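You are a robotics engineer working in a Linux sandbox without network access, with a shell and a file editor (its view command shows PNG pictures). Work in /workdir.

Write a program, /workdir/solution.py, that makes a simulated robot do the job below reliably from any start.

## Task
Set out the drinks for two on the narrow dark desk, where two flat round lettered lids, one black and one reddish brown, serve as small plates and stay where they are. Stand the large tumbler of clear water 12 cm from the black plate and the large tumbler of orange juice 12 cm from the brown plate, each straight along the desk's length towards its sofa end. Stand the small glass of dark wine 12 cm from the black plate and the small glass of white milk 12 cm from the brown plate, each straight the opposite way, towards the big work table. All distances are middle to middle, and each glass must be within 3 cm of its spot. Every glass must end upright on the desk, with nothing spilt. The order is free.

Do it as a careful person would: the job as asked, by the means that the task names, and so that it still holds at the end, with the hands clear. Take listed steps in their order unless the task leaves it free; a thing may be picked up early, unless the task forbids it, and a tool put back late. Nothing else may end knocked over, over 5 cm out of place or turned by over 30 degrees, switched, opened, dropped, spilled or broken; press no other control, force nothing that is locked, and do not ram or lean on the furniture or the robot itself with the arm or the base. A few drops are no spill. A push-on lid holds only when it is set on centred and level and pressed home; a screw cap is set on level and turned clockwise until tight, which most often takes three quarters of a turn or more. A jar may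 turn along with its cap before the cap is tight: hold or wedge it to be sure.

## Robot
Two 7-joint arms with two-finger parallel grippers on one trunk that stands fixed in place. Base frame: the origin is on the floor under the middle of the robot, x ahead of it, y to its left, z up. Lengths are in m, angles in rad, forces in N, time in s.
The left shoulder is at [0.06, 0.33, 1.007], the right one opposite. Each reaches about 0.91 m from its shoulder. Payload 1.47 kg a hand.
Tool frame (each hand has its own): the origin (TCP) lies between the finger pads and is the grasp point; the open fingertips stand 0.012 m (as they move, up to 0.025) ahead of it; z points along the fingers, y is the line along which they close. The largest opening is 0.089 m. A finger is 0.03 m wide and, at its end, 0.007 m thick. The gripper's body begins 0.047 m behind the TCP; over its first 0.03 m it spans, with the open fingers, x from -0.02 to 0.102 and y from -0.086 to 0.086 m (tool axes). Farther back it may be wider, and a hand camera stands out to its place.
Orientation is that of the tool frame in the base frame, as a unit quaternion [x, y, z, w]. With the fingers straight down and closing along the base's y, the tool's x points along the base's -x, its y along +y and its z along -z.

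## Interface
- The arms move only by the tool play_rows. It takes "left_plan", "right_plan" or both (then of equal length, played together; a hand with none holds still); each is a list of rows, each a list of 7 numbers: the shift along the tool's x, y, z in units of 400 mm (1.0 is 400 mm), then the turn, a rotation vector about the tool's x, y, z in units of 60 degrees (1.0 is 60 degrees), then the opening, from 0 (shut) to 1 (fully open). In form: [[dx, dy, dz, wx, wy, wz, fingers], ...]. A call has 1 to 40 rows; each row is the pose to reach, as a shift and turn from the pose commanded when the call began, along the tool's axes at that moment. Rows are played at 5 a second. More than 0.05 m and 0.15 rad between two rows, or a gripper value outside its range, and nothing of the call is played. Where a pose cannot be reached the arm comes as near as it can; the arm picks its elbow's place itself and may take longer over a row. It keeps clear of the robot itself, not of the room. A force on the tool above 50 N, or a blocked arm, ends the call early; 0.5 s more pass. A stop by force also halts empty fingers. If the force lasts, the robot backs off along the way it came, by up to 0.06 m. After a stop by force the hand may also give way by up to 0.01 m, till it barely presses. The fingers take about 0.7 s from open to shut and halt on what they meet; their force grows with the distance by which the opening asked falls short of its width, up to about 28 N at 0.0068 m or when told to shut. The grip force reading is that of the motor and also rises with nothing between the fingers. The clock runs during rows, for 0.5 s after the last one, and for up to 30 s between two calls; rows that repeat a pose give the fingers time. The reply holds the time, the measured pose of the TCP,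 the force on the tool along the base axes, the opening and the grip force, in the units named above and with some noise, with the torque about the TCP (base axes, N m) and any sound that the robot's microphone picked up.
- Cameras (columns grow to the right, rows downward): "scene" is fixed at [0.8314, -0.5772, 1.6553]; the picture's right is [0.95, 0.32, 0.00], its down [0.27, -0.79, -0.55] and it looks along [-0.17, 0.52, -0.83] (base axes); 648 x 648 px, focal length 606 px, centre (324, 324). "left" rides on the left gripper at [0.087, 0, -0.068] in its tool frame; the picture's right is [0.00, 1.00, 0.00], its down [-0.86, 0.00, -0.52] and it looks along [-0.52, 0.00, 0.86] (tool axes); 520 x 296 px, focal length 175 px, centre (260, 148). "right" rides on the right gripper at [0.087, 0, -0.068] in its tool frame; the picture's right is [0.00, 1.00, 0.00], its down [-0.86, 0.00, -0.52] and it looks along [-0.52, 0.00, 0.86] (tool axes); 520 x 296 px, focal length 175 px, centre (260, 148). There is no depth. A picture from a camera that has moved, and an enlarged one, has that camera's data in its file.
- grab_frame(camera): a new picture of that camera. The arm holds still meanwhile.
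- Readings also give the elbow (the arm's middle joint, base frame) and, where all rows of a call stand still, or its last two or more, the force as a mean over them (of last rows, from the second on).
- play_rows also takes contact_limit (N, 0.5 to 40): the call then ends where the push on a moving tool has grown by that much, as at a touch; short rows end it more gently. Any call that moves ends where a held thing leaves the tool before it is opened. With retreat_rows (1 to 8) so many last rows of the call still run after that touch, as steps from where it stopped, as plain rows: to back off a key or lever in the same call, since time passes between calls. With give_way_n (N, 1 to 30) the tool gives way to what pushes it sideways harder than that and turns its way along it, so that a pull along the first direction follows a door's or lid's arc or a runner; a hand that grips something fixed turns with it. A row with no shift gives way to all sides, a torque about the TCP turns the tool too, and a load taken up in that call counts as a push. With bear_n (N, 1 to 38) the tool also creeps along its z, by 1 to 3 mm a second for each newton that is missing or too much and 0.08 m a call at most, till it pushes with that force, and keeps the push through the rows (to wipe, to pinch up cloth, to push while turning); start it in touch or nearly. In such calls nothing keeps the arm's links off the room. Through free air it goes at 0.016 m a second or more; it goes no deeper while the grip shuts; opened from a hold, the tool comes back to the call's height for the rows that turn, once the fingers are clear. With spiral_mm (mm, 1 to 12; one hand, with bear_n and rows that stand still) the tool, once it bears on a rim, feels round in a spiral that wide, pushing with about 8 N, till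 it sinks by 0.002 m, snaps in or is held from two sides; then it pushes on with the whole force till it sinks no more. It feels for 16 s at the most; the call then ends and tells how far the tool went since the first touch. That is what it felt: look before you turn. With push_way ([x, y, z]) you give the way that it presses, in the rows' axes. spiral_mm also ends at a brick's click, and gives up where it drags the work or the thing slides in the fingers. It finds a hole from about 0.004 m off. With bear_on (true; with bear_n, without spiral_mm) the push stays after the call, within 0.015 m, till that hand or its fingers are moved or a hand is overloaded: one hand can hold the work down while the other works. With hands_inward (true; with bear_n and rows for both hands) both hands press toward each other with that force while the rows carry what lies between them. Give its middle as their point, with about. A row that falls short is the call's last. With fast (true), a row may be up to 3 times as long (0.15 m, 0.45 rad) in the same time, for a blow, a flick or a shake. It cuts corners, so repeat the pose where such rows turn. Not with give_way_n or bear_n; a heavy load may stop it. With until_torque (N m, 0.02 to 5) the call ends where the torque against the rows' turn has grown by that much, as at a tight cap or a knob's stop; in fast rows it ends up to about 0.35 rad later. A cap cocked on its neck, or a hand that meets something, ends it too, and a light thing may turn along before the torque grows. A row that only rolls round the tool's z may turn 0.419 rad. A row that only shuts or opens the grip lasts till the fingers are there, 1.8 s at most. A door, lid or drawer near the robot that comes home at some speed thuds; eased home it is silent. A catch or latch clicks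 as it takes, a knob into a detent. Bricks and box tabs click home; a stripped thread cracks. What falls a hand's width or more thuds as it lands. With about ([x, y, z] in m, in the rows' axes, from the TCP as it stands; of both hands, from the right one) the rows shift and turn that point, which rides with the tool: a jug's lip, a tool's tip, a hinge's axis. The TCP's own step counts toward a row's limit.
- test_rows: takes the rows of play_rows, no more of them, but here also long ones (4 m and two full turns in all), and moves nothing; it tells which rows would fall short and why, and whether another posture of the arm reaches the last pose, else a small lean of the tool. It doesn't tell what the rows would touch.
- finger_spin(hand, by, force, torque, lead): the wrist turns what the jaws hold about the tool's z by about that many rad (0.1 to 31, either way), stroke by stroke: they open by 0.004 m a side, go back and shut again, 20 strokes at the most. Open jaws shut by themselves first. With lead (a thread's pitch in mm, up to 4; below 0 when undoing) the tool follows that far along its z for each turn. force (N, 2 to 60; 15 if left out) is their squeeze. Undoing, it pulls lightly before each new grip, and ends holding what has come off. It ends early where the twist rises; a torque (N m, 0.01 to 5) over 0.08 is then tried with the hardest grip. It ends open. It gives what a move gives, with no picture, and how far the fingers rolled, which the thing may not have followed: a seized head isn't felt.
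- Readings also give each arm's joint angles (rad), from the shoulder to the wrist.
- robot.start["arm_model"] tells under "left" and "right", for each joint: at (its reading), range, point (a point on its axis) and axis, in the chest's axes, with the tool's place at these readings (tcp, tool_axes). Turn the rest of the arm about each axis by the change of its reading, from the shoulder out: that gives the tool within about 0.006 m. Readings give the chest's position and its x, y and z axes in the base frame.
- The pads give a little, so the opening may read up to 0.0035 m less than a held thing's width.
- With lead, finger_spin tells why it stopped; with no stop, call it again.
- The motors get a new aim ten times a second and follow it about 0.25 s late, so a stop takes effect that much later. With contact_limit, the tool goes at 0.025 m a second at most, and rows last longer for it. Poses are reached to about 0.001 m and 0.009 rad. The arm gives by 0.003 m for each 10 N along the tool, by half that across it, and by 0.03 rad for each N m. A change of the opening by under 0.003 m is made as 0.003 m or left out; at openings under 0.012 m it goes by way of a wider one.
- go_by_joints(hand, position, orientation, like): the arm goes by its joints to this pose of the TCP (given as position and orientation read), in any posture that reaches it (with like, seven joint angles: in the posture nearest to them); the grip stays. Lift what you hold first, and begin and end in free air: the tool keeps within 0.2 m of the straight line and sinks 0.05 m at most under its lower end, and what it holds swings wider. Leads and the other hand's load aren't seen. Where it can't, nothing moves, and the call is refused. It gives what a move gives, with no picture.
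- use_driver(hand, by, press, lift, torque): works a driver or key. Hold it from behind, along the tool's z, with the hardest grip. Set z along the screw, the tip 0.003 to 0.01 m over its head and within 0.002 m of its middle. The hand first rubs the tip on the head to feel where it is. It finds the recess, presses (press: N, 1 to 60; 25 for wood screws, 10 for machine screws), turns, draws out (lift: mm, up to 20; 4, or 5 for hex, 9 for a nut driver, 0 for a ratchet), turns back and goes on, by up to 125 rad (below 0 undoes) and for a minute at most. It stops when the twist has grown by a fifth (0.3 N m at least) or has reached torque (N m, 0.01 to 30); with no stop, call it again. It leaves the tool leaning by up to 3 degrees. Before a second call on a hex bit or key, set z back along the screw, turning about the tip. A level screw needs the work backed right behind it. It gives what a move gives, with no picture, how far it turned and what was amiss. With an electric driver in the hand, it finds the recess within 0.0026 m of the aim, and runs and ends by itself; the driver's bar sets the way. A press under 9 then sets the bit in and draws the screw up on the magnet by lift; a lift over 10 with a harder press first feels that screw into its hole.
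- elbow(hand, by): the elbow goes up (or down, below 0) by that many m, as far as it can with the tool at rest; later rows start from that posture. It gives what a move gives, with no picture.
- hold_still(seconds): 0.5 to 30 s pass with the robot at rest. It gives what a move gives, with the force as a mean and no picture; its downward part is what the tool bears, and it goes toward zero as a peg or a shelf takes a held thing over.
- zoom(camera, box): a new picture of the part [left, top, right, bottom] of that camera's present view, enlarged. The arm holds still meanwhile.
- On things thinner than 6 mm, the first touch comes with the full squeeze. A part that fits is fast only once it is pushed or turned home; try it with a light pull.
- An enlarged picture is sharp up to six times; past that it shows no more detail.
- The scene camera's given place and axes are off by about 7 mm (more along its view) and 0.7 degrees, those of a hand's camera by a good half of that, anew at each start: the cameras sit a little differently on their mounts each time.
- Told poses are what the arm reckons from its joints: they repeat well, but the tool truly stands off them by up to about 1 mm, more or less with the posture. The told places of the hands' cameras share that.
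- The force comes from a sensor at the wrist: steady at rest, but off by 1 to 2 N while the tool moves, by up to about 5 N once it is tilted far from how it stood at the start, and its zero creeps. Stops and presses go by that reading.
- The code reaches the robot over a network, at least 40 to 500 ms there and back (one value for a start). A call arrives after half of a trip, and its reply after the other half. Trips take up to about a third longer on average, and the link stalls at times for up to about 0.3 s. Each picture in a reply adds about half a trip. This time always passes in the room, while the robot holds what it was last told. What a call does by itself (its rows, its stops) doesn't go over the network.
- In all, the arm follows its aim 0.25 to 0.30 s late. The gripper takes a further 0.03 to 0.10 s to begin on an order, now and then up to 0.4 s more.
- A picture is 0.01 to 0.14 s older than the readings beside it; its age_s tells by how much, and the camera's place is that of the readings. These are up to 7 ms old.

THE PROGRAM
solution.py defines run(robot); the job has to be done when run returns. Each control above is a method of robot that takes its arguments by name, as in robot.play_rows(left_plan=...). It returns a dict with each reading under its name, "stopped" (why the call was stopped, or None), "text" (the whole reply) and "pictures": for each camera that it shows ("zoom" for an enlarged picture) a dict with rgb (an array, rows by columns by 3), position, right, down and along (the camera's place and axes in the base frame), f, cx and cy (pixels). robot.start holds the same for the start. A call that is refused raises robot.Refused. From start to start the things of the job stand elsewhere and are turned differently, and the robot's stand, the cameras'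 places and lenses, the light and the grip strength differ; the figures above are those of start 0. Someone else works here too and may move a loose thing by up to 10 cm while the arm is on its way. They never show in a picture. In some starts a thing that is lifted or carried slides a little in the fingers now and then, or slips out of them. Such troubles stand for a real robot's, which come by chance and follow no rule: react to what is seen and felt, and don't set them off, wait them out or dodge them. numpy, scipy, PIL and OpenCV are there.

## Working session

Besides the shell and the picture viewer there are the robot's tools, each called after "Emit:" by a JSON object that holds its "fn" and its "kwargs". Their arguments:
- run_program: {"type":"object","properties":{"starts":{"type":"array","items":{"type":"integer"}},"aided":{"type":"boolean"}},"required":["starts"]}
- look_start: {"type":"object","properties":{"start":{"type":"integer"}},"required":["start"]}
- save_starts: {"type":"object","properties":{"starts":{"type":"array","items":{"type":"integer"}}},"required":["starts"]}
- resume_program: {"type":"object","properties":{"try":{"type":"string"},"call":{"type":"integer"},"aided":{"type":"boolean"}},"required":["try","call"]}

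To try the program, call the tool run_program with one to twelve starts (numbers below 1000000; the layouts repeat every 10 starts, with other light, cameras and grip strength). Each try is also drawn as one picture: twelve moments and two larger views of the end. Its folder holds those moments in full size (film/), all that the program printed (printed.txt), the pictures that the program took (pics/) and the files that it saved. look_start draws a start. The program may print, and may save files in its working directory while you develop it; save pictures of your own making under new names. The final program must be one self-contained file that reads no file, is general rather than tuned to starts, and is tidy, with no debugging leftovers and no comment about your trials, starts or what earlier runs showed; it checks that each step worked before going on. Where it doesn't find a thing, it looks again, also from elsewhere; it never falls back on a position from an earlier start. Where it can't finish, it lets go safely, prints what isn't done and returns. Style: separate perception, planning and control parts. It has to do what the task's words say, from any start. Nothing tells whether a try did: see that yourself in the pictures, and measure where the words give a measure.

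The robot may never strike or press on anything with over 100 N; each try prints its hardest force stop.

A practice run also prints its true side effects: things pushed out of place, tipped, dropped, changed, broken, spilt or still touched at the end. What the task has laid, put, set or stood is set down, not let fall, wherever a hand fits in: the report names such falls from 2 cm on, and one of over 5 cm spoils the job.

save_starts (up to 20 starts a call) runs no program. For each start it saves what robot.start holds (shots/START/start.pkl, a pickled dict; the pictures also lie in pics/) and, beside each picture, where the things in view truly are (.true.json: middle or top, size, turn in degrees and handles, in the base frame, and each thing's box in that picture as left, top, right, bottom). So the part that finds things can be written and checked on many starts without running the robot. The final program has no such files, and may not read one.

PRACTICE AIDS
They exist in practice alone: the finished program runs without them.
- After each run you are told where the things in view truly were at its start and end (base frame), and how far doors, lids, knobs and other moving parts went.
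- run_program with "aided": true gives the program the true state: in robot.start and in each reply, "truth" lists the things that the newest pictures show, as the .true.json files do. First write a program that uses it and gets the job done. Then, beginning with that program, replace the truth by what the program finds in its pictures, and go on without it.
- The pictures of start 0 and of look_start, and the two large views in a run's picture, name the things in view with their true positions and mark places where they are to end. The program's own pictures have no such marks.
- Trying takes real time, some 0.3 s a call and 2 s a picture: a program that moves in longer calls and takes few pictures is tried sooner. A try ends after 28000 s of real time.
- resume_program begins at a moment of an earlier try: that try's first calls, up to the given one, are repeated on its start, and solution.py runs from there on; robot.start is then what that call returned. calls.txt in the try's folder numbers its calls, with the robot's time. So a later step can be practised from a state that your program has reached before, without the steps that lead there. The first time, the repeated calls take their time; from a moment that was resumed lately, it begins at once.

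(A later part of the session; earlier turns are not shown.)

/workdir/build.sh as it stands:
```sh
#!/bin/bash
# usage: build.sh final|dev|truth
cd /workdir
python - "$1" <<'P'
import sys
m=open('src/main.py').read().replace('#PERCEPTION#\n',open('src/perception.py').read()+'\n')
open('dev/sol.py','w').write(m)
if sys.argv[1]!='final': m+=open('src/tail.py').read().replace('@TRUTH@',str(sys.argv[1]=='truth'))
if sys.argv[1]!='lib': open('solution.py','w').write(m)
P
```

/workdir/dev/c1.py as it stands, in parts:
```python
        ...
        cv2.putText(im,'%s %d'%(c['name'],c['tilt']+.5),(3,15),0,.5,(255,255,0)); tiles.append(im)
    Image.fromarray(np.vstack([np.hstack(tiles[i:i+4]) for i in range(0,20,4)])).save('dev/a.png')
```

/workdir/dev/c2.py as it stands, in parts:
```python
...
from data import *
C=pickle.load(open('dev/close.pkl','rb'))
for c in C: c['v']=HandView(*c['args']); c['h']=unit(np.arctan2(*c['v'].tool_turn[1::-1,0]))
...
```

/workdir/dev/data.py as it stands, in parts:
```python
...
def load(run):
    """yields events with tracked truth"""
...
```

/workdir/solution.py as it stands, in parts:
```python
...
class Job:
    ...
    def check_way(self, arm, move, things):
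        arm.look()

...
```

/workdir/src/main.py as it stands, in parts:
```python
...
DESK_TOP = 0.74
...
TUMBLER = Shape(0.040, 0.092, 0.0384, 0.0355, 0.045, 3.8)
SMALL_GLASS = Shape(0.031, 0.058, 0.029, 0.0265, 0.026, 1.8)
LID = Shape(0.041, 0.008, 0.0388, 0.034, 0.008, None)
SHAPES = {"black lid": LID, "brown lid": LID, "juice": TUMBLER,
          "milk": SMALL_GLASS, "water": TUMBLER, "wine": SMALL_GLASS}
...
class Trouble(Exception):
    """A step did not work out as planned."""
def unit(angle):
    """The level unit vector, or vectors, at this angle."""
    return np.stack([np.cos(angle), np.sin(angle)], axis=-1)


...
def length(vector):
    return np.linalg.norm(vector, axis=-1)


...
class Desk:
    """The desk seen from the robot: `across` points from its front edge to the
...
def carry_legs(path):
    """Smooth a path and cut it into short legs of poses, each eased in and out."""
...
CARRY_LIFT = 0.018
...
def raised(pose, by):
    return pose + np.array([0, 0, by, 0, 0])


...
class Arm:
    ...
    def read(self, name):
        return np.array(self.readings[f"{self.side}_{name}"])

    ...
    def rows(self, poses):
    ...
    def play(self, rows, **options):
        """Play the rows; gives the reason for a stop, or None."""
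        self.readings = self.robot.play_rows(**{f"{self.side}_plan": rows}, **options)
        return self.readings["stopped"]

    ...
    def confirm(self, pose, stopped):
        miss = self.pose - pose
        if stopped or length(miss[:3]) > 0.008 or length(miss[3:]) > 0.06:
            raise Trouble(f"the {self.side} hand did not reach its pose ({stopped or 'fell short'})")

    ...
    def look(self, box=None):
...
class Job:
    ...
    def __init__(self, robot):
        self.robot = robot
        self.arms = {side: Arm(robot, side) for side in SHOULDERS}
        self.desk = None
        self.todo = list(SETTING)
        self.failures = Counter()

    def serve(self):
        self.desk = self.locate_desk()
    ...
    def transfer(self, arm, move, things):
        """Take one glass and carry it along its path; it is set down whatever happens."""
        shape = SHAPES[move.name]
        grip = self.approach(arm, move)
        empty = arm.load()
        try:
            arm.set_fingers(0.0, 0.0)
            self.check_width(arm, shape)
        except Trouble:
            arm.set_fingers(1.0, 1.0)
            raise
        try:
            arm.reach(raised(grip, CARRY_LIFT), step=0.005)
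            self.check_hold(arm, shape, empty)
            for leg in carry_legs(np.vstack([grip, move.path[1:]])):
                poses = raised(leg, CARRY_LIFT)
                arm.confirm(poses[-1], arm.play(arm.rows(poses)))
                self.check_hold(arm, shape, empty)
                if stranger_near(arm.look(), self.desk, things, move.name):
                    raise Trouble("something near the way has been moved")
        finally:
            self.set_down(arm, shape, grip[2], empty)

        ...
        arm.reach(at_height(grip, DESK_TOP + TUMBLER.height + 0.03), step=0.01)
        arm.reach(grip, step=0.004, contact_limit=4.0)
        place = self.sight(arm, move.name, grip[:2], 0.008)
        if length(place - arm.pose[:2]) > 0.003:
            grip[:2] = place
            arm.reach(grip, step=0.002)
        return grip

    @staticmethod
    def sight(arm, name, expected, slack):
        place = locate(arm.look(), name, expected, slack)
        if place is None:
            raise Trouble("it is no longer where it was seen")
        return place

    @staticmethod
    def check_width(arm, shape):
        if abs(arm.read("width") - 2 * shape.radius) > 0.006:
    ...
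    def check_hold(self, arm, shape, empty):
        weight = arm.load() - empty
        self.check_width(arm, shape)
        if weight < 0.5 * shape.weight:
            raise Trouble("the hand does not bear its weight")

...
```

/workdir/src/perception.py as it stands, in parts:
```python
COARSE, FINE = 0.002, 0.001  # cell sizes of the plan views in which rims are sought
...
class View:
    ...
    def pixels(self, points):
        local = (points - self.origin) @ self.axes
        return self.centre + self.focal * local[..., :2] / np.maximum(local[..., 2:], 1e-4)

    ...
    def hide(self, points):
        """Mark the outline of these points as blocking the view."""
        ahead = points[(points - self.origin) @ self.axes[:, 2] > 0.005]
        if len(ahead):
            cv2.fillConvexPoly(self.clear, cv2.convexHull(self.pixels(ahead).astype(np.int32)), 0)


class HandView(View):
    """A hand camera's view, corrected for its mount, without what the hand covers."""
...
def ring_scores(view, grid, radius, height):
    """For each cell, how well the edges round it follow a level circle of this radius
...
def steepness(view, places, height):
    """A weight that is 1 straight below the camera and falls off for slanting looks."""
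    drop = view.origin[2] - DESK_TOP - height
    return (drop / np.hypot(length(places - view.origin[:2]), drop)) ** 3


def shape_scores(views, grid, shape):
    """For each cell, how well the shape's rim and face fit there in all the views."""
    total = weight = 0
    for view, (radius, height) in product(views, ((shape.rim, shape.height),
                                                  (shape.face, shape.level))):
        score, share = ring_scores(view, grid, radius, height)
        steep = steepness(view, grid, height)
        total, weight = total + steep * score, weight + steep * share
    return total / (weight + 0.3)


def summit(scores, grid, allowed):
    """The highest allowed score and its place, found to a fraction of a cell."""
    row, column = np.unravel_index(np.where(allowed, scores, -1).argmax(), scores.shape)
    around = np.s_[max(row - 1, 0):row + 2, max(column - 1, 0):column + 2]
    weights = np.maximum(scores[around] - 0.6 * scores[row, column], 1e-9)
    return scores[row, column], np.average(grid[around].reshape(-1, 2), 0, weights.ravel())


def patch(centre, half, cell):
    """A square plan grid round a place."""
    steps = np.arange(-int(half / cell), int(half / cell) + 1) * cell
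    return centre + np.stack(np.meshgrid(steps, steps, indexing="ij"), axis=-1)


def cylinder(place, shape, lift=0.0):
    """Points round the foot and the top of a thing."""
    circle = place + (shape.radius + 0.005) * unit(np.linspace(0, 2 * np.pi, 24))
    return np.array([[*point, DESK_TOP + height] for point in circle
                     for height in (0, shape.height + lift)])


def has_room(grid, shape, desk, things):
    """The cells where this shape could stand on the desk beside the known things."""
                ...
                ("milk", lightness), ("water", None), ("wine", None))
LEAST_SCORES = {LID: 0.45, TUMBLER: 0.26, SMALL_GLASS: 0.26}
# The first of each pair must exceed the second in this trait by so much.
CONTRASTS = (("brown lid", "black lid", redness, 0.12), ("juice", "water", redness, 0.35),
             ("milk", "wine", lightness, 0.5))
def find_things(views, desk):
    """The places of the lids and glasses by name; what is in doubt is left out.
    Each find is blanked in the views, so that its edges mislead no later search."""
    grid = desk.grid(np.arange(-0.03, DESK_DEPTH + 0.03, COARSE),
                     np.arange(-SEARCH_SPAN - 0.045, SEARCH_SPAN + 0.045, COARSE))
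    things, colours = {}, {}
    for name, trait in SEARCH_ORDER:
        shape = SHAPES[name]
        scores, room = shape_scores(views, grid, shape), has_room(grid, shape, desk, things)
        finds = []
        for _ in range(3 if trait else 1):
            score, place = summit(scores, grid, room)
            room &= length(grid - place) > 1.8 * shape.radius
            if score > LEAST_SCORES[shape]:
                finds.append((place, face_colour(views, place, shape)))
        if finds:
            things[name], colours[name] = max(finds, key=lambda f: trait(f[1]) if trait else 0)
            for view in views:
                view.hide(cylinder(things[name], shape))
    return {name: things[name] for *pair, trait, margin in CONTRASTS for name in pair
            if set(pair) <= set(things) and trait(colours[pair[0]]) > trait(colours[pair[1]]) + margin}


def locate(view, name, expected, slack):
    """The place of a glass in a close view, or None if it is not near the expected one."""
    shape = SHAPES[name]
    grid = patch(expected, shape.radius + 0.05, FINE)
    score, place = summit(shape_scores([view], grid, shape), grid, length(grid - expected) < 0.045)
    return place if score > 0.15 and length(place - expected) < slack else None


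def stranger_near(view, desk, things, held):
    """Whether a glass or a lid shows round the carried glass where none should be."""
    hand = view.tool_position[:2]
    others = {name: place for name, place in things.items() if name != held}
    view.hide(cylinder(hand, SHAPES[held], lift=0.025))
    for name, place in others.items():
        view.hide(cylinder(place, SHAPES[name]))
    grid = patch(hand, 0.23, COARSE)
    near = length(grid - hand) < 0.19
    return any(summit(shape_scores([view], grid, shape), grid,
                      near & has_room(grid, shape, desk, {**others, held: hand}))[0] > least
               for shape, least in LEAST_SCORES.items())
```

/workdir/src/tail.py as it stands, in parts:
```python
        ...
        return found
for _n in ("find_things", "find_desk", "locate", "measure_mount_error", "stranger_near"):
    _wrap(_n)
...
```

```bash
cd /workdir && ./build.sh lib && cat > dev/c3.py <<'E'
import sys; sys.path.insert(0,'dev')
from data import *
import time
C=pickle.load(open('dev/close.pkl','rb'))
rng=np.random.default_rng(0)
R={}
for c in C:
    v=HandView(*c['args']); sh=SHAPES[c['name']]
    exp=c['true']+rng.normal(0,.002,2)
    g=patch(exp,sh.radius+.05,FINE); t=time.time(); S=shape_scores([v],g,sh); t=time.time()-t
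    sc,p=summit(S,g,length(g-exp)<.045)
    # best false: search centred 6 cm off in 8 directions, score of anything within 12 mm of the expected place
    f=0
    for a in np.arange(8)*np.pi/4:
        for d in (.06,.09):
            e2=c['true']+d*unit(a); g2=patch(e2,sh.radius+.05,FINE); s2,p2=summit(shape_scores([v],g2,sh),g2,length(g2-e2)<.045)
            if length(p2-e2)<.012: f=max(f,s2)
    R.setdefault((c['name'],c['low']),[]).append([sc,1e3*length(p-c['true']),f,t])
for k in sorted(R):
    r=np.array(R[k]); print(k,len(r),'score min %.2f mean %.2f | err mean %.1f max %.1f | false max %.2f | t %.3f'%(r[:,0].min(),r[:,0].mean(),r[:,1].mean(),r[:,1].max(),r[:,2].max(),r[:,3].mean()))
E
python dev/c3.py
```

```text
('juice', np.False_) 13 score min 0.50 mean 0.56 | err mean 1.2 max 1.8 | false max 0.11 | t 0.019
('juice', np.True_) 13 score min 0.32 mean 0.41 | err mean 1.0 max 1.9 | false max 0.13 | t 0.019
('milk', np.False_) 12 score min 0.53 mean 0.60 | err mean 1.9 max 3.5 | false max 0.12 | t 0.015
('milk', np.True_) 12 score min 0.32 mean 0.43 | err mean 1.2 max 2.8 | false max 0.20 | t 0.015
('water', np.False_) 12 score min 0.30 mean 0.43 | err mean 1.1 max 2.0 | false max 0.18 | t 0.019
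('water', np.True_) 12 score min 0.29 mean 0.37 | err mean 1.3 max 3.0 | false max 0.11 | t 0.019
('wine', np.False_) 14 score min 0.36 mean 0.49 | err mean 1.5 max 2.3 | false max 0.13 | t 0.015
('wine', np.True_) 14 score min 0.35 mean 0.43 | err mean 1.5 max 2.9 | false max 0.15 | t 0.015
```

```bash
cd /workdir && python - <<'E'
import sys; sys.path.insert(0,'dev')
from data import *
from collections import Counter
L=load('runs/009_start20')
print(Counter(tuple(e['by']) for e in L if e['kind']=='view'))
print(Counter(e['kind'] for e in L))
E
```

```text
Counter({('survey', 'serve'): 48, ('check_way', 'transfer'): 15, ('sight', 'approach'): 10, ('prepare', 'serve'): 2})
Counter({'call': 243, 'view': 75, 'locate': 10, 'find_desk': 7, 'find_things': 6, 'move': 5, 'measure_mount_error': 2})
```

```bash
cd /workdir && cat > dev/s1.py <<'E'
import sys; sys.path.insert(0,'dev')
from data import *
runs=sys.argv[1:]
F={s:[] for s in LEAST_SCORES}; T={s:[] for s in LEAST_SCORES}
def scores(view, desk, things, held):
    hand = view.tool_position[:2]
    others = {name: place for name, place in things.items() if name != held}
    view.hide(cylinder(hand, SHAPES[held], lift=0.025))
    for name, place in others.items():
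        view.hide(cylinder(place, SHAPES[name]))
    grid = patch(hand, 0.23, COARSE)
    near = length(grid - hand) < 0.19
    return {shape:summit(shape_scores([view], grid, shape), grid, near & has_room(grid, shape, desk, {**others, held: hand})) for shape in LEAST_SCORES}
for run in runs:
    L=load(run)
    for i,e in enumerate(L):
        if e['kind']=='find_desk' and e['result']: desk=Desk(*e['result'])
        if e['kind']=='move' and e['move']: held=e['move'][1]; things=e['things']
        if e['kind']=='view' and ('check_way' in e['by'] or e['by'][0]=='transfer'):
            v=HandView(*e['args']); s=scores(v,desk,things,held)
            for k in s: F[k].append((s[k][0],run[-2:],i))
            hand=v.tool_position[:2]; h=unit(np.arctan2(*v.tool_turn[1::-1,0]))
            for n,p in things.items():
                if n!=held and length(p-hand)<.19:
                    s=scores(HandView(*e['args']),desk,{m:q for m,q in things.items() if m!=n},held)
                    d=p-hand
                    T[SHAPES[n]].append((s[SHAPES[n]][0],n,round(d@h,2),round(d@[-h[1],h[0]],2),round(length(s[SHAPES[n]][1]-p),3)))
for k,nm in ((LID,'lid'),(TUMBLER,'tumb'),(SMALL_GLASS,'small')):
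    print(nm,len(F[k]),'false top',[(round(float(a),2),b,c) for a,b,c in sorted(F[k])[::-1][:6]])
    t=sorted(T[k]); print('  true n',len(t),'pct',np.percentile([x[0] for x in t],[10,25,50,75]).round(2))
    if k is not LID:
        for x in t: print('    %.2f %s ahead %.2f left %.2f err %.3f'%x)
E
python dev/s1.py runs/008* runs/009*
```

```text
lid 163 false top [(0.33, '25', 297), (0.33, '27', 186), (0.32, '20', 250), (0.32, '24', 81), (0.31, '20', 65), (0.31, '27', 194)]
  true n 130 pct [0.34 0.44 0.54 0.6 ]
tumb 163 false top [(0.25, '24', 81), (0.22, '21', 248), (0.22, '24', 149), (0.21, '24', 153), (0.2, '26', 178), (0.2, '29', 69)]
  true n 28 pct [0.13 0.14 0.17 0.21]
    0.10 water ahead -0.17 left 0.08 err 0.138
    0.10 water ahead -0.08 left 0.15 err 0.251
    0.11 water ahead -0.08 left 0.17 err 0.242
    0.13 water ahead -0.13 left 0.12 err 0.120
    0.14 water ahead 0.09 left 0.10 err 0.002
    0.14 water ahead -0.19 left 0.01 err 0.234
    0.14 water ahead 0.06 left 0.12 err 0.004
    0.14 juice ahead -0.06 left -0.17 err 0.296
    0.15 water ahead 0.17 left 0.04 err 0.020
    0.16 water ahead 0.09 left -0.16 err 0.029
    0.16 juice ahead 0.09 left -0.16 err 0.001
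    0.17 water ahead 0.11 left -0.15 err 0.027
    0.17 juice ahead 0.13 left -0.13 err 0.031
    0.17 water ahead 0.15 left -0.10 err 0.026
    0.17 water ahead -0.09 left 0.16 err 0.090
    0.17 juice ahead 0.02 left -0.18 err 0.032
    0.18 water ahead -0.10 left 0.15 err 0.076
    0.19 juice ahead 0.17 left 0.09 err 0.028
    0.19 water ahead 0.11 left -0.14 err 0.028
    0.19 water ahead 0.07 left 0.12 err 0.021
    0.21 juice ahead 0.13 left -0.08 err 0.001
    0.21 water ahead 0.16 left -0.08 err 0.028
    0.22 juice ahead 0.08 left -0.16 err 0.001
    0.22 juice ahead 0.14 left -0.10 err 0.002
    0.22 water ahead -0.15 left 0.12 err 0.108
    0.24 water ahead 0.13 left -0.13 err 0.001
    0.24 juice ahead 0.16 left 0.00 err 0.019
    0.26 water ahead 0.11 left 0.02 err 0.003
small 163 false top [(0.3, '23', 297), (0.29, '20', 250), (0.29, '22', 57), (0.29, '24', 209), (0.29, '27', 186), (0.28, '27', 194)]
  true n 34 pct [0.14 0.18 0.27 0.4 ]
    0.10 wine ahead -0.13 left 0.13 err 0.297
    0.10 wine ahead -0.10 left 0.08 err 0.094
    0.11 wine ahead -0.16 left 0.10 err 0.212
    0.13 wine ahead -0.13 left 0.03 err 0.167
    0.14 wine ahead -0.13 left 0.10 err 0.259
    0.14 wine ahead -0.18 left -0.00 err 0.243
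    0.14 wine ahead -0.13 left 0.10 err 0.257
    0.17 wine ahead -0.11 left 0.14 err 0.128
    0.17 milk ahead -0.15 left -0.09 err 0.155
    0.18 wine ahead -0.17 left 0.03 err 0.199
    0.19 wine ahead -0.13 left 0.08 err 0.134
    0.21 milk ahead -0.06 left -0.10 err 0.111
    0.22 milk ahead -0.06 left -0.10 err 0.187
    0.25 milk ahead -0.05 left -0.14 err 0.004
    0.26 milk ahead -0.04 left 0.19 err 0.005
    0.26 milk ahead -0.07 left 0.17 err 0.254
    0.27 milk ahead 0.02 left -0.17 err 0.016
    0.27 milk ahead -0.11 left 0.15 err 0.255
    0.30 milk ahead 0.02 left 0.19 err 0.004
    0.33 milk ahead 0.11 left -0.11 err 0.004
    0.34 milk ahead 0.03 left -0.13 err 0.001
    0.36 milk ahead 0.06 left -0.14 err 0.004
    0.36 milk ahead 0.06 left -0.14 err 0.002
    0.38 milk ahead 0.11 left -0.13 err 0.002
    0.38 milk ahead 0.14 left 0.04 err 0.007
    0.41 milk ahead 0.07 left -0.08 err 0.004
    0.41 milk ahead 0.11 left -0.01 err 0.006
    0.41 milk ahead 0.08 left -0.09 err 0.002
    0.42 milk ahead 0.02 left -0.12 err 0.006
    0.43 milk ahead 0.04 left 0.11 err 0.005
    0.44 milk ahead 0.09 left 0.06 err 0.006
    0.45 milk ahead 0.00 left -0.12 err 0.002
    0.49 milk ahead 0.00 left -0.12 err 0.003
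    0.54 milk ahead 0.11 left -0.03 err 0.005
```

```bash
cd /workdir && cat > dev/s2.py <<'E'
import sys; sys.path.insert(0,'dev')
from data import *
runs=sorted(glob.glob('runs/00[89]*'))
def sscore(view,grid,shape,k):
    a=b=0
    for r,h in ((shape.rim,shape.height),(shape.face,shape.level)):
        s,sh=ring_scores(view,grid,r,h); a=a+s; b=b+sh
    return a/(b+k)
K=(.3,.6,1.0)
F={(s,k):[] for s in (TUMBLER,SMALL_GLASS) for k in K}; T={x:[] for x in F}
tiles=[]
def prep(view, things, held):
    hand = view.tool_position[:2]
    others = {name: place for name, place in things.items() if name != held}
    view.hide(cylinder(hand, SHAPES[held], lift=0.025))
    for name, place in others.items():
        view.hide(cylinder(place, SHAPES[name]))
    return patch(hand, 0.21, COARSE), {**others, held: hand}
for run in runs:
    L=load(run)
    for i,e in enumerate(L):
        if e['kind']=='find_desk' and e['result']: desk=Desk(*e['result'])
        if e['kind']=='move' and e['move']: held=e['move'][1]; things=e['things']
        if e['kind']=='view' and ('check_way' in e['by'] or e['by'][0]=='transfer'):
            v=HandView(*e['args']); g,al=prep(v,things,held); hand=v.tool_position[:2]; h=unit(np.arctan2(*v.tool_turn[1::-1,0]))
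            for s,k in F:
                sc,p=summit(sscore(v,g,s,k),g,(length(g-hand)<.16)&has_room(g,s,desk,al)); F[s,k].append((sc,run[-2:],i))
                if k==.6 and s is SMALL_GLASS:
                    im=(255*(v.rgb/255.)**.6).astype('u1'); im[v.clear==0]//=2
                    for q in v.pixels(np.array([[*(p+s.rim*unit(a)),DESK_TOP+s.height] for a in np.arange(0,6.3,.3)])): cv2.circle(im,tuple(np.rint(q).astype(int).tolist()),1,(0,255,0),-1)
                    tiles.append((sc,cv2.resize(im,(520,296))))
            for n,p in things.items():
                if n!=held and SHAPES[n] is not LID and length(p-hand)<.19:
                    v=HandView(*e['args']); g,al=prep(v,{m:q for m,q in things.items() if m!=n},held); d=p-hand
                    if d@h<-.03: continue
                    for k in K: T[SHAPES[n],k].append(summit(sscore(v,g,SHAPES[n],k),g,length(g-p)<.008)[0])
for (s,k),f in F.items():
    print('tumb' if s is TUMBLER else 'small',k,'false',np.percentile([x[0] for x in f],[50,90,98,100]).round(2),'true',np.sort(T[s,k]).round(2))
tiles.sort(key=lambda t:-t[0]); Image.fromarray(np.vstack([np.hstack([t[1] for t in tiles[i:i+3]]) for i in (0,3,6)])).save('dev/a.png')
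E
python dev/s2.py
```

```text
tumb 0.3 false [0.16 0.22 0.29 0.37] true [0.   0.17 0.19 0.23 0.24 0.25 0.29 0.29 0.3  0.32 0.33 0.36 0.36 0.38
 0.39 0.42 0.43 0.47 0.5 ]
tumb 0.6 false [0.12 0.17 0.22 0.25] true [0.   0.11 0.13 0.19 0.19 0.2  0.2  0.21 0.21 0.23 0.24 0.24 0.25 0.26
 0.29 0.31 0.37 0.4  0.43]
tumb 1.0 false [0.1  0.14 0.17 0.18] true [0.   0.07 0.09 0.13 0.15 0.15 0.16 0.16 0.16 0.17 0.17 0.17 0.18 0.2
 0.22 0.24 0.31 0.33 0.37]
small 0.3 false [0.21 0.28 0.31 0.34] true [0.39 0.4  0.43 0.44 0.44 0.46 0.46 0.46 0.47 0.47 0.48 0.48 0.49 0.49
 0.53 0.55 0.56]
small 0.6 false [0.16 0.24 0.26 0.27] true [0.33 0.35 0.37 0.38 0.38 0.4  0.4  0.41 0.41 0.42 0.42 0.42 0.42 0.42
 0.44 0.47 0.48]
small 1.0 false [0.13 0.2  0.22 0.23] true [0.28 0.3  0.31 0.33 0.33 0.34 0.34 0.35 0.35 0.36 0.36 0.36 0.36 0.37
 0.37 0.39 0.41]
```

View /workdir/dev/a.png

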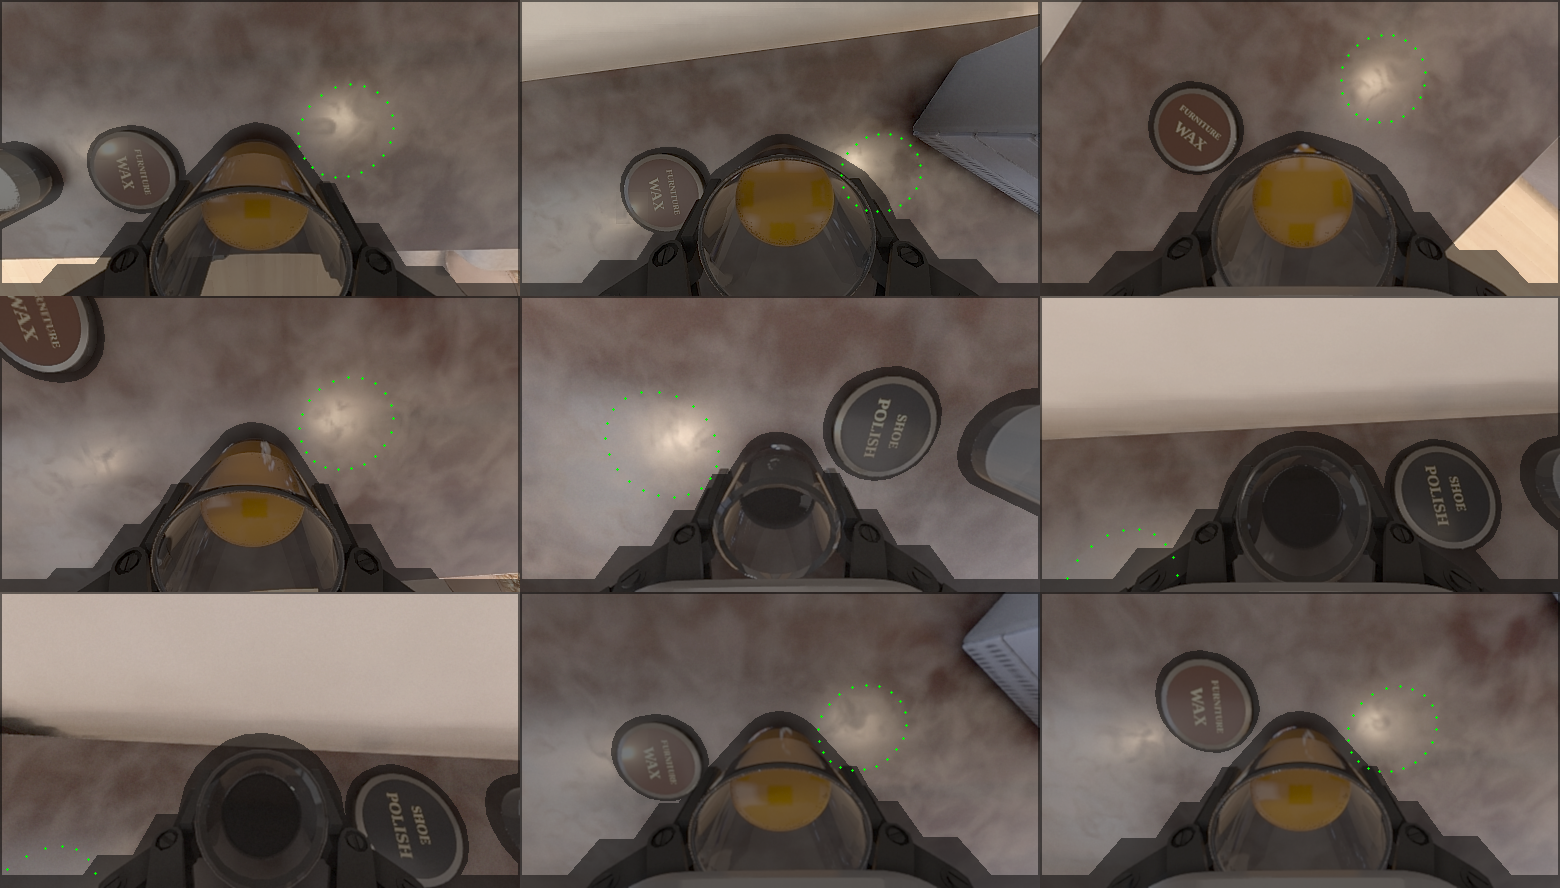

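```bash
cd /workdir && cat dev/f4.py && python - <<'E'
import re
p=open('src/perception.py').read()
old=p[p.index('def shape_scores'):p.index('def summit')]
new='''def shape_fit(view, grid, shape):
    """The ring scores and shares of a shape's rim and face, added up."""
    return np.add(ring_scores(view, grid, shape.rim, shape.height),
                  ring_scores(view, grid, shape.face, shape.level))


def view_scores(view, grid, shape):
    """For each cell, how well the shape fits there in one view."""
    score, share = shape_fit(view, grid, shape)
    return score / (share + 0.6)


def survey_scores(views, grid, shape):
    """For each cell, how well the shape fits there in all views, above all the steep ones."""
    score, share = sum(steepness(view, grid, shape.level) * shape_fit(view, grid, shape)
                       for view in views)
    return score / (share + 0.3)


'''
p=p.replace(old,new)
p=p.replace("scores, room = shape_scores(views, grid, shape), has_room(grid, shape, desk, things)","scores, room = survey_scores(views, grid, shape), has_room(grid, shape, desk, things)")
p=p[:p.index('def locate(')]+'''def locate(view, name, expected, slack):
    """The place of a glass in a close view, or None if it is not near the expected one."""
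    shape = SHAPES[name]
    grid = patch(expected, shape.radius + 0.05, FINE)
    score, place = summit(view_scores(view, grid, shape), grid, length(grid - expected) < 0.045)
    return place if score > 0.2 and length(place - expected) < slack else None


def find_stranger(view, desk, things, held, ahead):
    """The place of a glass or a lid that shows where none is known and where the held
    glass is about to go, or None."""
    known = {**things, held: view.tool_position[:2]}
    for name, place in known.items():
        view.hide(cylinder(place, SHAPES[name], lift=0.025 if name == held else 0.0))
    grid = patch(ahead, 0.16, COARSE)
    for shape, least in STRANGER_SCORES.items():
        near = length(grid - ahead) < SHAPES[held].radius + shape.radius + 0.03
        score, place = summit(view_scores(view, grid, shape), grid,
                              near & has_room(grid, shape, desk, known))
        if score > least:
            return place
    return None
'''
p=p.replace("LEAST_SCORES = {LID: 0.45, TUMBLER: 0.26, SMALL_GLASS: 0.26}\n","LEAST_SCORES = {LID: 0.45, TUMBLER: 0.26, SMALL_GLASS: 0.26}\nSTRANGER_SCORES = {LID: 0.35, TUMBLER: 0.2, SMALL_GLASS: 0.29}\n")
open('src/perception.py','w').write(p)
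E
./build.sh lib; sed -i 's/shape_scores(\[v\],/view_scores(v,/g' dev/c3.py; sed -i 's/shape_scores/survey_scores/g' dev/f4.py; python dev/c3.py & python dev/f4.py runs/008* runs/009*; wait
```

```text
import sys,time; sys.path.insert(0,'dev')
from data import *
import sol
rec=[]; _s=sol.shape_scores
def s2(views,grid,shape):
    r=_s(views,grid,shape); rec.append((r,grid)); return r
sol.shape_scores=s2
def ev(args,desk,T):
    rec.clear(); t=time.time(); F=find_things([HandView(*a) for a in args],desk); t=time.time()-t
    V=[HandView(*a) for a in args]; true=[];false=[];known={}
    for (n,_),(S,g) in zip(SEARCH_ORDER,rec):
        true.append(S[length(g-T[n])<.007].max()); room=has_room(g,SHAPES[n],desk,known)
        for o in T:
            if SHAPES[o] is SHAPES[n]: room&=length(g-T[o])>1.8*SHAPES[n].radius
        false.append(S[room].max()); known[n]=T[n]
    tr=[f(face_colour(V,T[a],SHAPES[a]))-f(face_colour(V,T[b],SHAPES[b])) for a,b,f,_ in CONTRASTS]
    return [1e3*length(F[n]-T[n]) if n in F else 999 for n,_ in SEARCH_ORDER],true,false,tr,t
if __name__=='__main__':
  np.set_printoptions(precision=2,suppress=True,linewidth=200,floatmode='fixed')
  for run in sys.argv[1:]:
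    R=[ev(*s[:3]) for s in surveys(run)]
    if R: print(run.split('/')[1],'err',np.max([r[0] for r in R],0).astype(int),'true',np.min([r[1] for r in R],0),'false',np.max([r[2] for r in R],0),'trait',np.min([r[3] for r in R],0),'%.1f'%R[0][4],flush=True)
008_start11 err [2 1 1 3 1 3] true [0.69 0.75 0.58 0.47 0.43 0.39] false [0.39 0.40 0.23 0.23 0.23 0.24] trait [0.49 0.84 1.69] 6.5
('juice', np.False_) 13 score min 0.46 mean 0.50 | err mean 1.2 max 1.8 | false max 0.09 | t 0.028
('juice', np.True_) 13 score min 0.34 mean 0.39 | err mean 1.0 max 1.9 | false max 0.12 | t 0.028
('milk', np.False_) 12 score min 0.48 mean 0.53 | err mean 1.9 max 3.5 | false max 0.10 | t 0.021
('milk', np.True_) 12 score min 0.33 mean 0.41 | err mean 1.1 max 2.8 | false max 0.15 | t 0.022
('water', np.False_) 12 score min 0.26 mean 0.39 | err mean 1.1 max 2.0 | false max 0.14 | t 0.028
('water', np.True_) 12 score min 0.25 mean 0.33 | err mean 1.1 max 2.2 | false max 0.13 | t 0.029
('wine', np.False_) 14 score min 0.33 mean 0.44 | err mean 1.5 max 2.3 | false max 0.11 | t 0.022
('wine', np.True_) 14 score min 0.34 mean 0.40 | err mean 1.5 max 2.9 | false max 0.15 | t 0.023
008_start12 err [3 3 4 3 1 2] true [0.71 0.72 0.50 0.45 0.39 0.35] false [0.40 0.40 0.21 0.20 0.21 0.20] trait [0.41 0.70 1.35] 6.4
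009_start20 err [3 1 3 4 2 5] true [0.69 0.78 0.51 0.51 0.43 0.33] false [0.42 0.42 0.25 0.19 0.20 0.19] trait [0.43 0.73 1.26] 7.0
009_start21 err [3 1 3 4 1 3] true [0.60 0.66 0.47 0.38 0.38 0.34] false [0.33 0.33 0.21 0.20 0.19 0.14] trait [0.48 0.82 1.68] 7.1
009_start22 err [1 1 1 1 1 2] true [0.73 0.79 0.54 0.55 0.46 0.42] false [0.41 0.41 0.30 0.28 0.19 0.17] trait [0.43 0.72 1.41] 4.9
009_start23 err [1 0 2 3 1 3] true [0.68 0.79 0.57 0.53 0.42 0.35] false [0.39 0.39 0.29 0.18 0.21 0.18] trait [0.24 0.79 1.42] 5.7
009_start24 err [0 3 1 2 3 1] true [0.72 0.73 0.56 0.45 0.39 0.35] false [0.39 0.39 0.23 0.24 0.19 0.25] trait [0.40 0.64 1.26] 4.0
009_start25 err [3 3 4 5 2 5] true [0.73 0.77 0.59 0.59 0.45 0.37] false [0.43 0.44 0.30 0.21 0.21 0.18] trait [0.38 0.80 1.34] 4.1
009_start26 err [2 2 2 4 3 4] true [0.73 0.77 0.53 0.55 0.44 0.39] false [0.40 0.40 0.33 0.21 0.19 0.21] trait [0.45 0.58 1.28] 3.7
009_start27 err [3 3 2 3 3 4] true [0.76 0.72 0.55 0.57 0.43 0.36] false [0.44 0.44 0.29 0.21 0.19 0.19] trait [0.35 0.64 1.62] 3.8
009_start28 err [3 2 3 2 1 4] true [0.75 0.73 0.60 0.55 0.41 0.32] false [0.42 0.42 0.34 0.23 0.18 0.23] trait [0.30 0.66 1.61] 3.8
009_start29 err [1 1 3 2 1 3] true [0.72 0.75 0.54 0.50 0.42 0.35] false [0.42 0.42 0.25 0.21 0.21 0.21] trait [0.40 0.77 1.68] 3.9
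```

```bash
cd /workdir && python - <<'E'
p=open('src/perception.py').read()
p=p.replace("score > 0.2 and length","score > 0.18 and length").replace("LEAST_SCORES = {LID: 0.45,","LEAST_SCORES = {LID: 0.5,")
open('src/perception.py','w').write(p)
m=open('src/main.py').read()
old=m[m.index("            for leg in carry_legs(np.vstack"):m.index("        finally:\n            self.set_down")]
new='''            for leg in carry_legs(np.vstack([grip, move.path[1:]])):
                self.check_way(arm, things, move.name, leg[-1, :2])
                poses = raised(leg, CARRY_LIFT)
                arm.confirm(poses[-1], arm.play(arm.rows(poses)))
                self.check_hold(arm, shape, empty)
'''
m=m.replace(old,new)
m=m.replace('''    @staticmethod
    def set_down(''','''    def check_way(self, arm, things, name, ahead):
        """Break off if something unknown shows ahead, unless a survey has already
        followed up a sighting at that place."""
        place = find_stranger(arm.look(), self.desk, things, name, ahead)
        if place is not None and all(length(place - old) > 0.02 for old in self.sightings):
            self.sightings.append(place)
            raise Trouble("something may have been moved into its way")

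    @staticmethod
    def set_down(''')
m=m.replace("        self.failures = Counter()\n","        self.failures = Counter()\n        self.sightings = []\n")
open('src/main.py','w').write(m)
t=open('src/tail.py').read().replace('"stranger_near"','"find_stranger"'); open('src/tail.py','w').write(t)
E
./build.sh lib; cat > dev/s3.py <<'E'
import sys; sys.path.insert(0,'dev')
from data import *
import sol
rec=[]; _s=sol.summit
def s2(*a):
    r=_s(*a); rec.append(r[0]); return r
sol.summit=s2
TH=dict(STRANGER_SCORES)
for k in STRANGER_SCORES: STRANGER_SCORES[k]=9
F=[];T={k:[] for k in TH}
for run in sys.argv[1:]:
    L=load(run)
    for i,e in enumerate(L):
        if e['kind']=='find_desk' and e['result']: desk=Desk(*e['result'])
        if e['kind']=='move' and e['move']: held=e['move'][1]; things=e['things']; path=e['move'][4]
        if e['kind']=='view' and ('check_way' in e['by']):
            v=HandView(*e['args']); hand=v.tool_position[:2]; h=unit(np.arctan2(*v.tool_turn[1::-1,0]))
            j=length(path[:,:2]-hand).argmin(); ahead=path[min(j+6,len(path)-1),:2]
            rec.clear(); find_stranger(v,desk,things,held,ahead); F.append(list(rec))
            for n,p in things.items():
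                d=p-hand
                if n!=held and .075<length(d)<.18 and d@h>-.03:
                    rec.clear(); find_stranger(HandView(*e['args']),desk,{m:q for m,q in things.items() if m!=n},held,hand+.08*d/length(d))
                    T[SHAPES[n]].append((rec[list(TH).index(SHAPES[n])],any(r>t for r,t in zip(rec,TH.values()))))
F=np.array(F); print(len(F),'false pct',np.percentile(F,[50,90,98,100],axis=0).round(2).T,'alarms',(F>list(TH.values())).sum(0))
for k in T: t=np.array(T[k]); print(k.height,len(t),np.percentile(t[:,0],[10,25,50,75]).round(2),'detected',t[:,1].mean().round(2))
E
python dev/s3.py runs/008* runs/009*
```

```text
163 false pct [[0.13 0.22 0.27 0.29]
 [0.11 0.15 0.19 0.24]
 [0.13 0.22 0.24 0.26]] alarms [0 2 0]
0.008 104 [0.43 0.51 0.56 0.59] detected 1.0
0.092 10 [0.2  0.2  0.27 0.3 ] detected 0.7
0.058 16 [0.36 0.39 0.41 0.42] detected 1.0
```

```bash
cd /workdir && ./build.sh dev && python -c "import solution"
```

```text
(no output)
```

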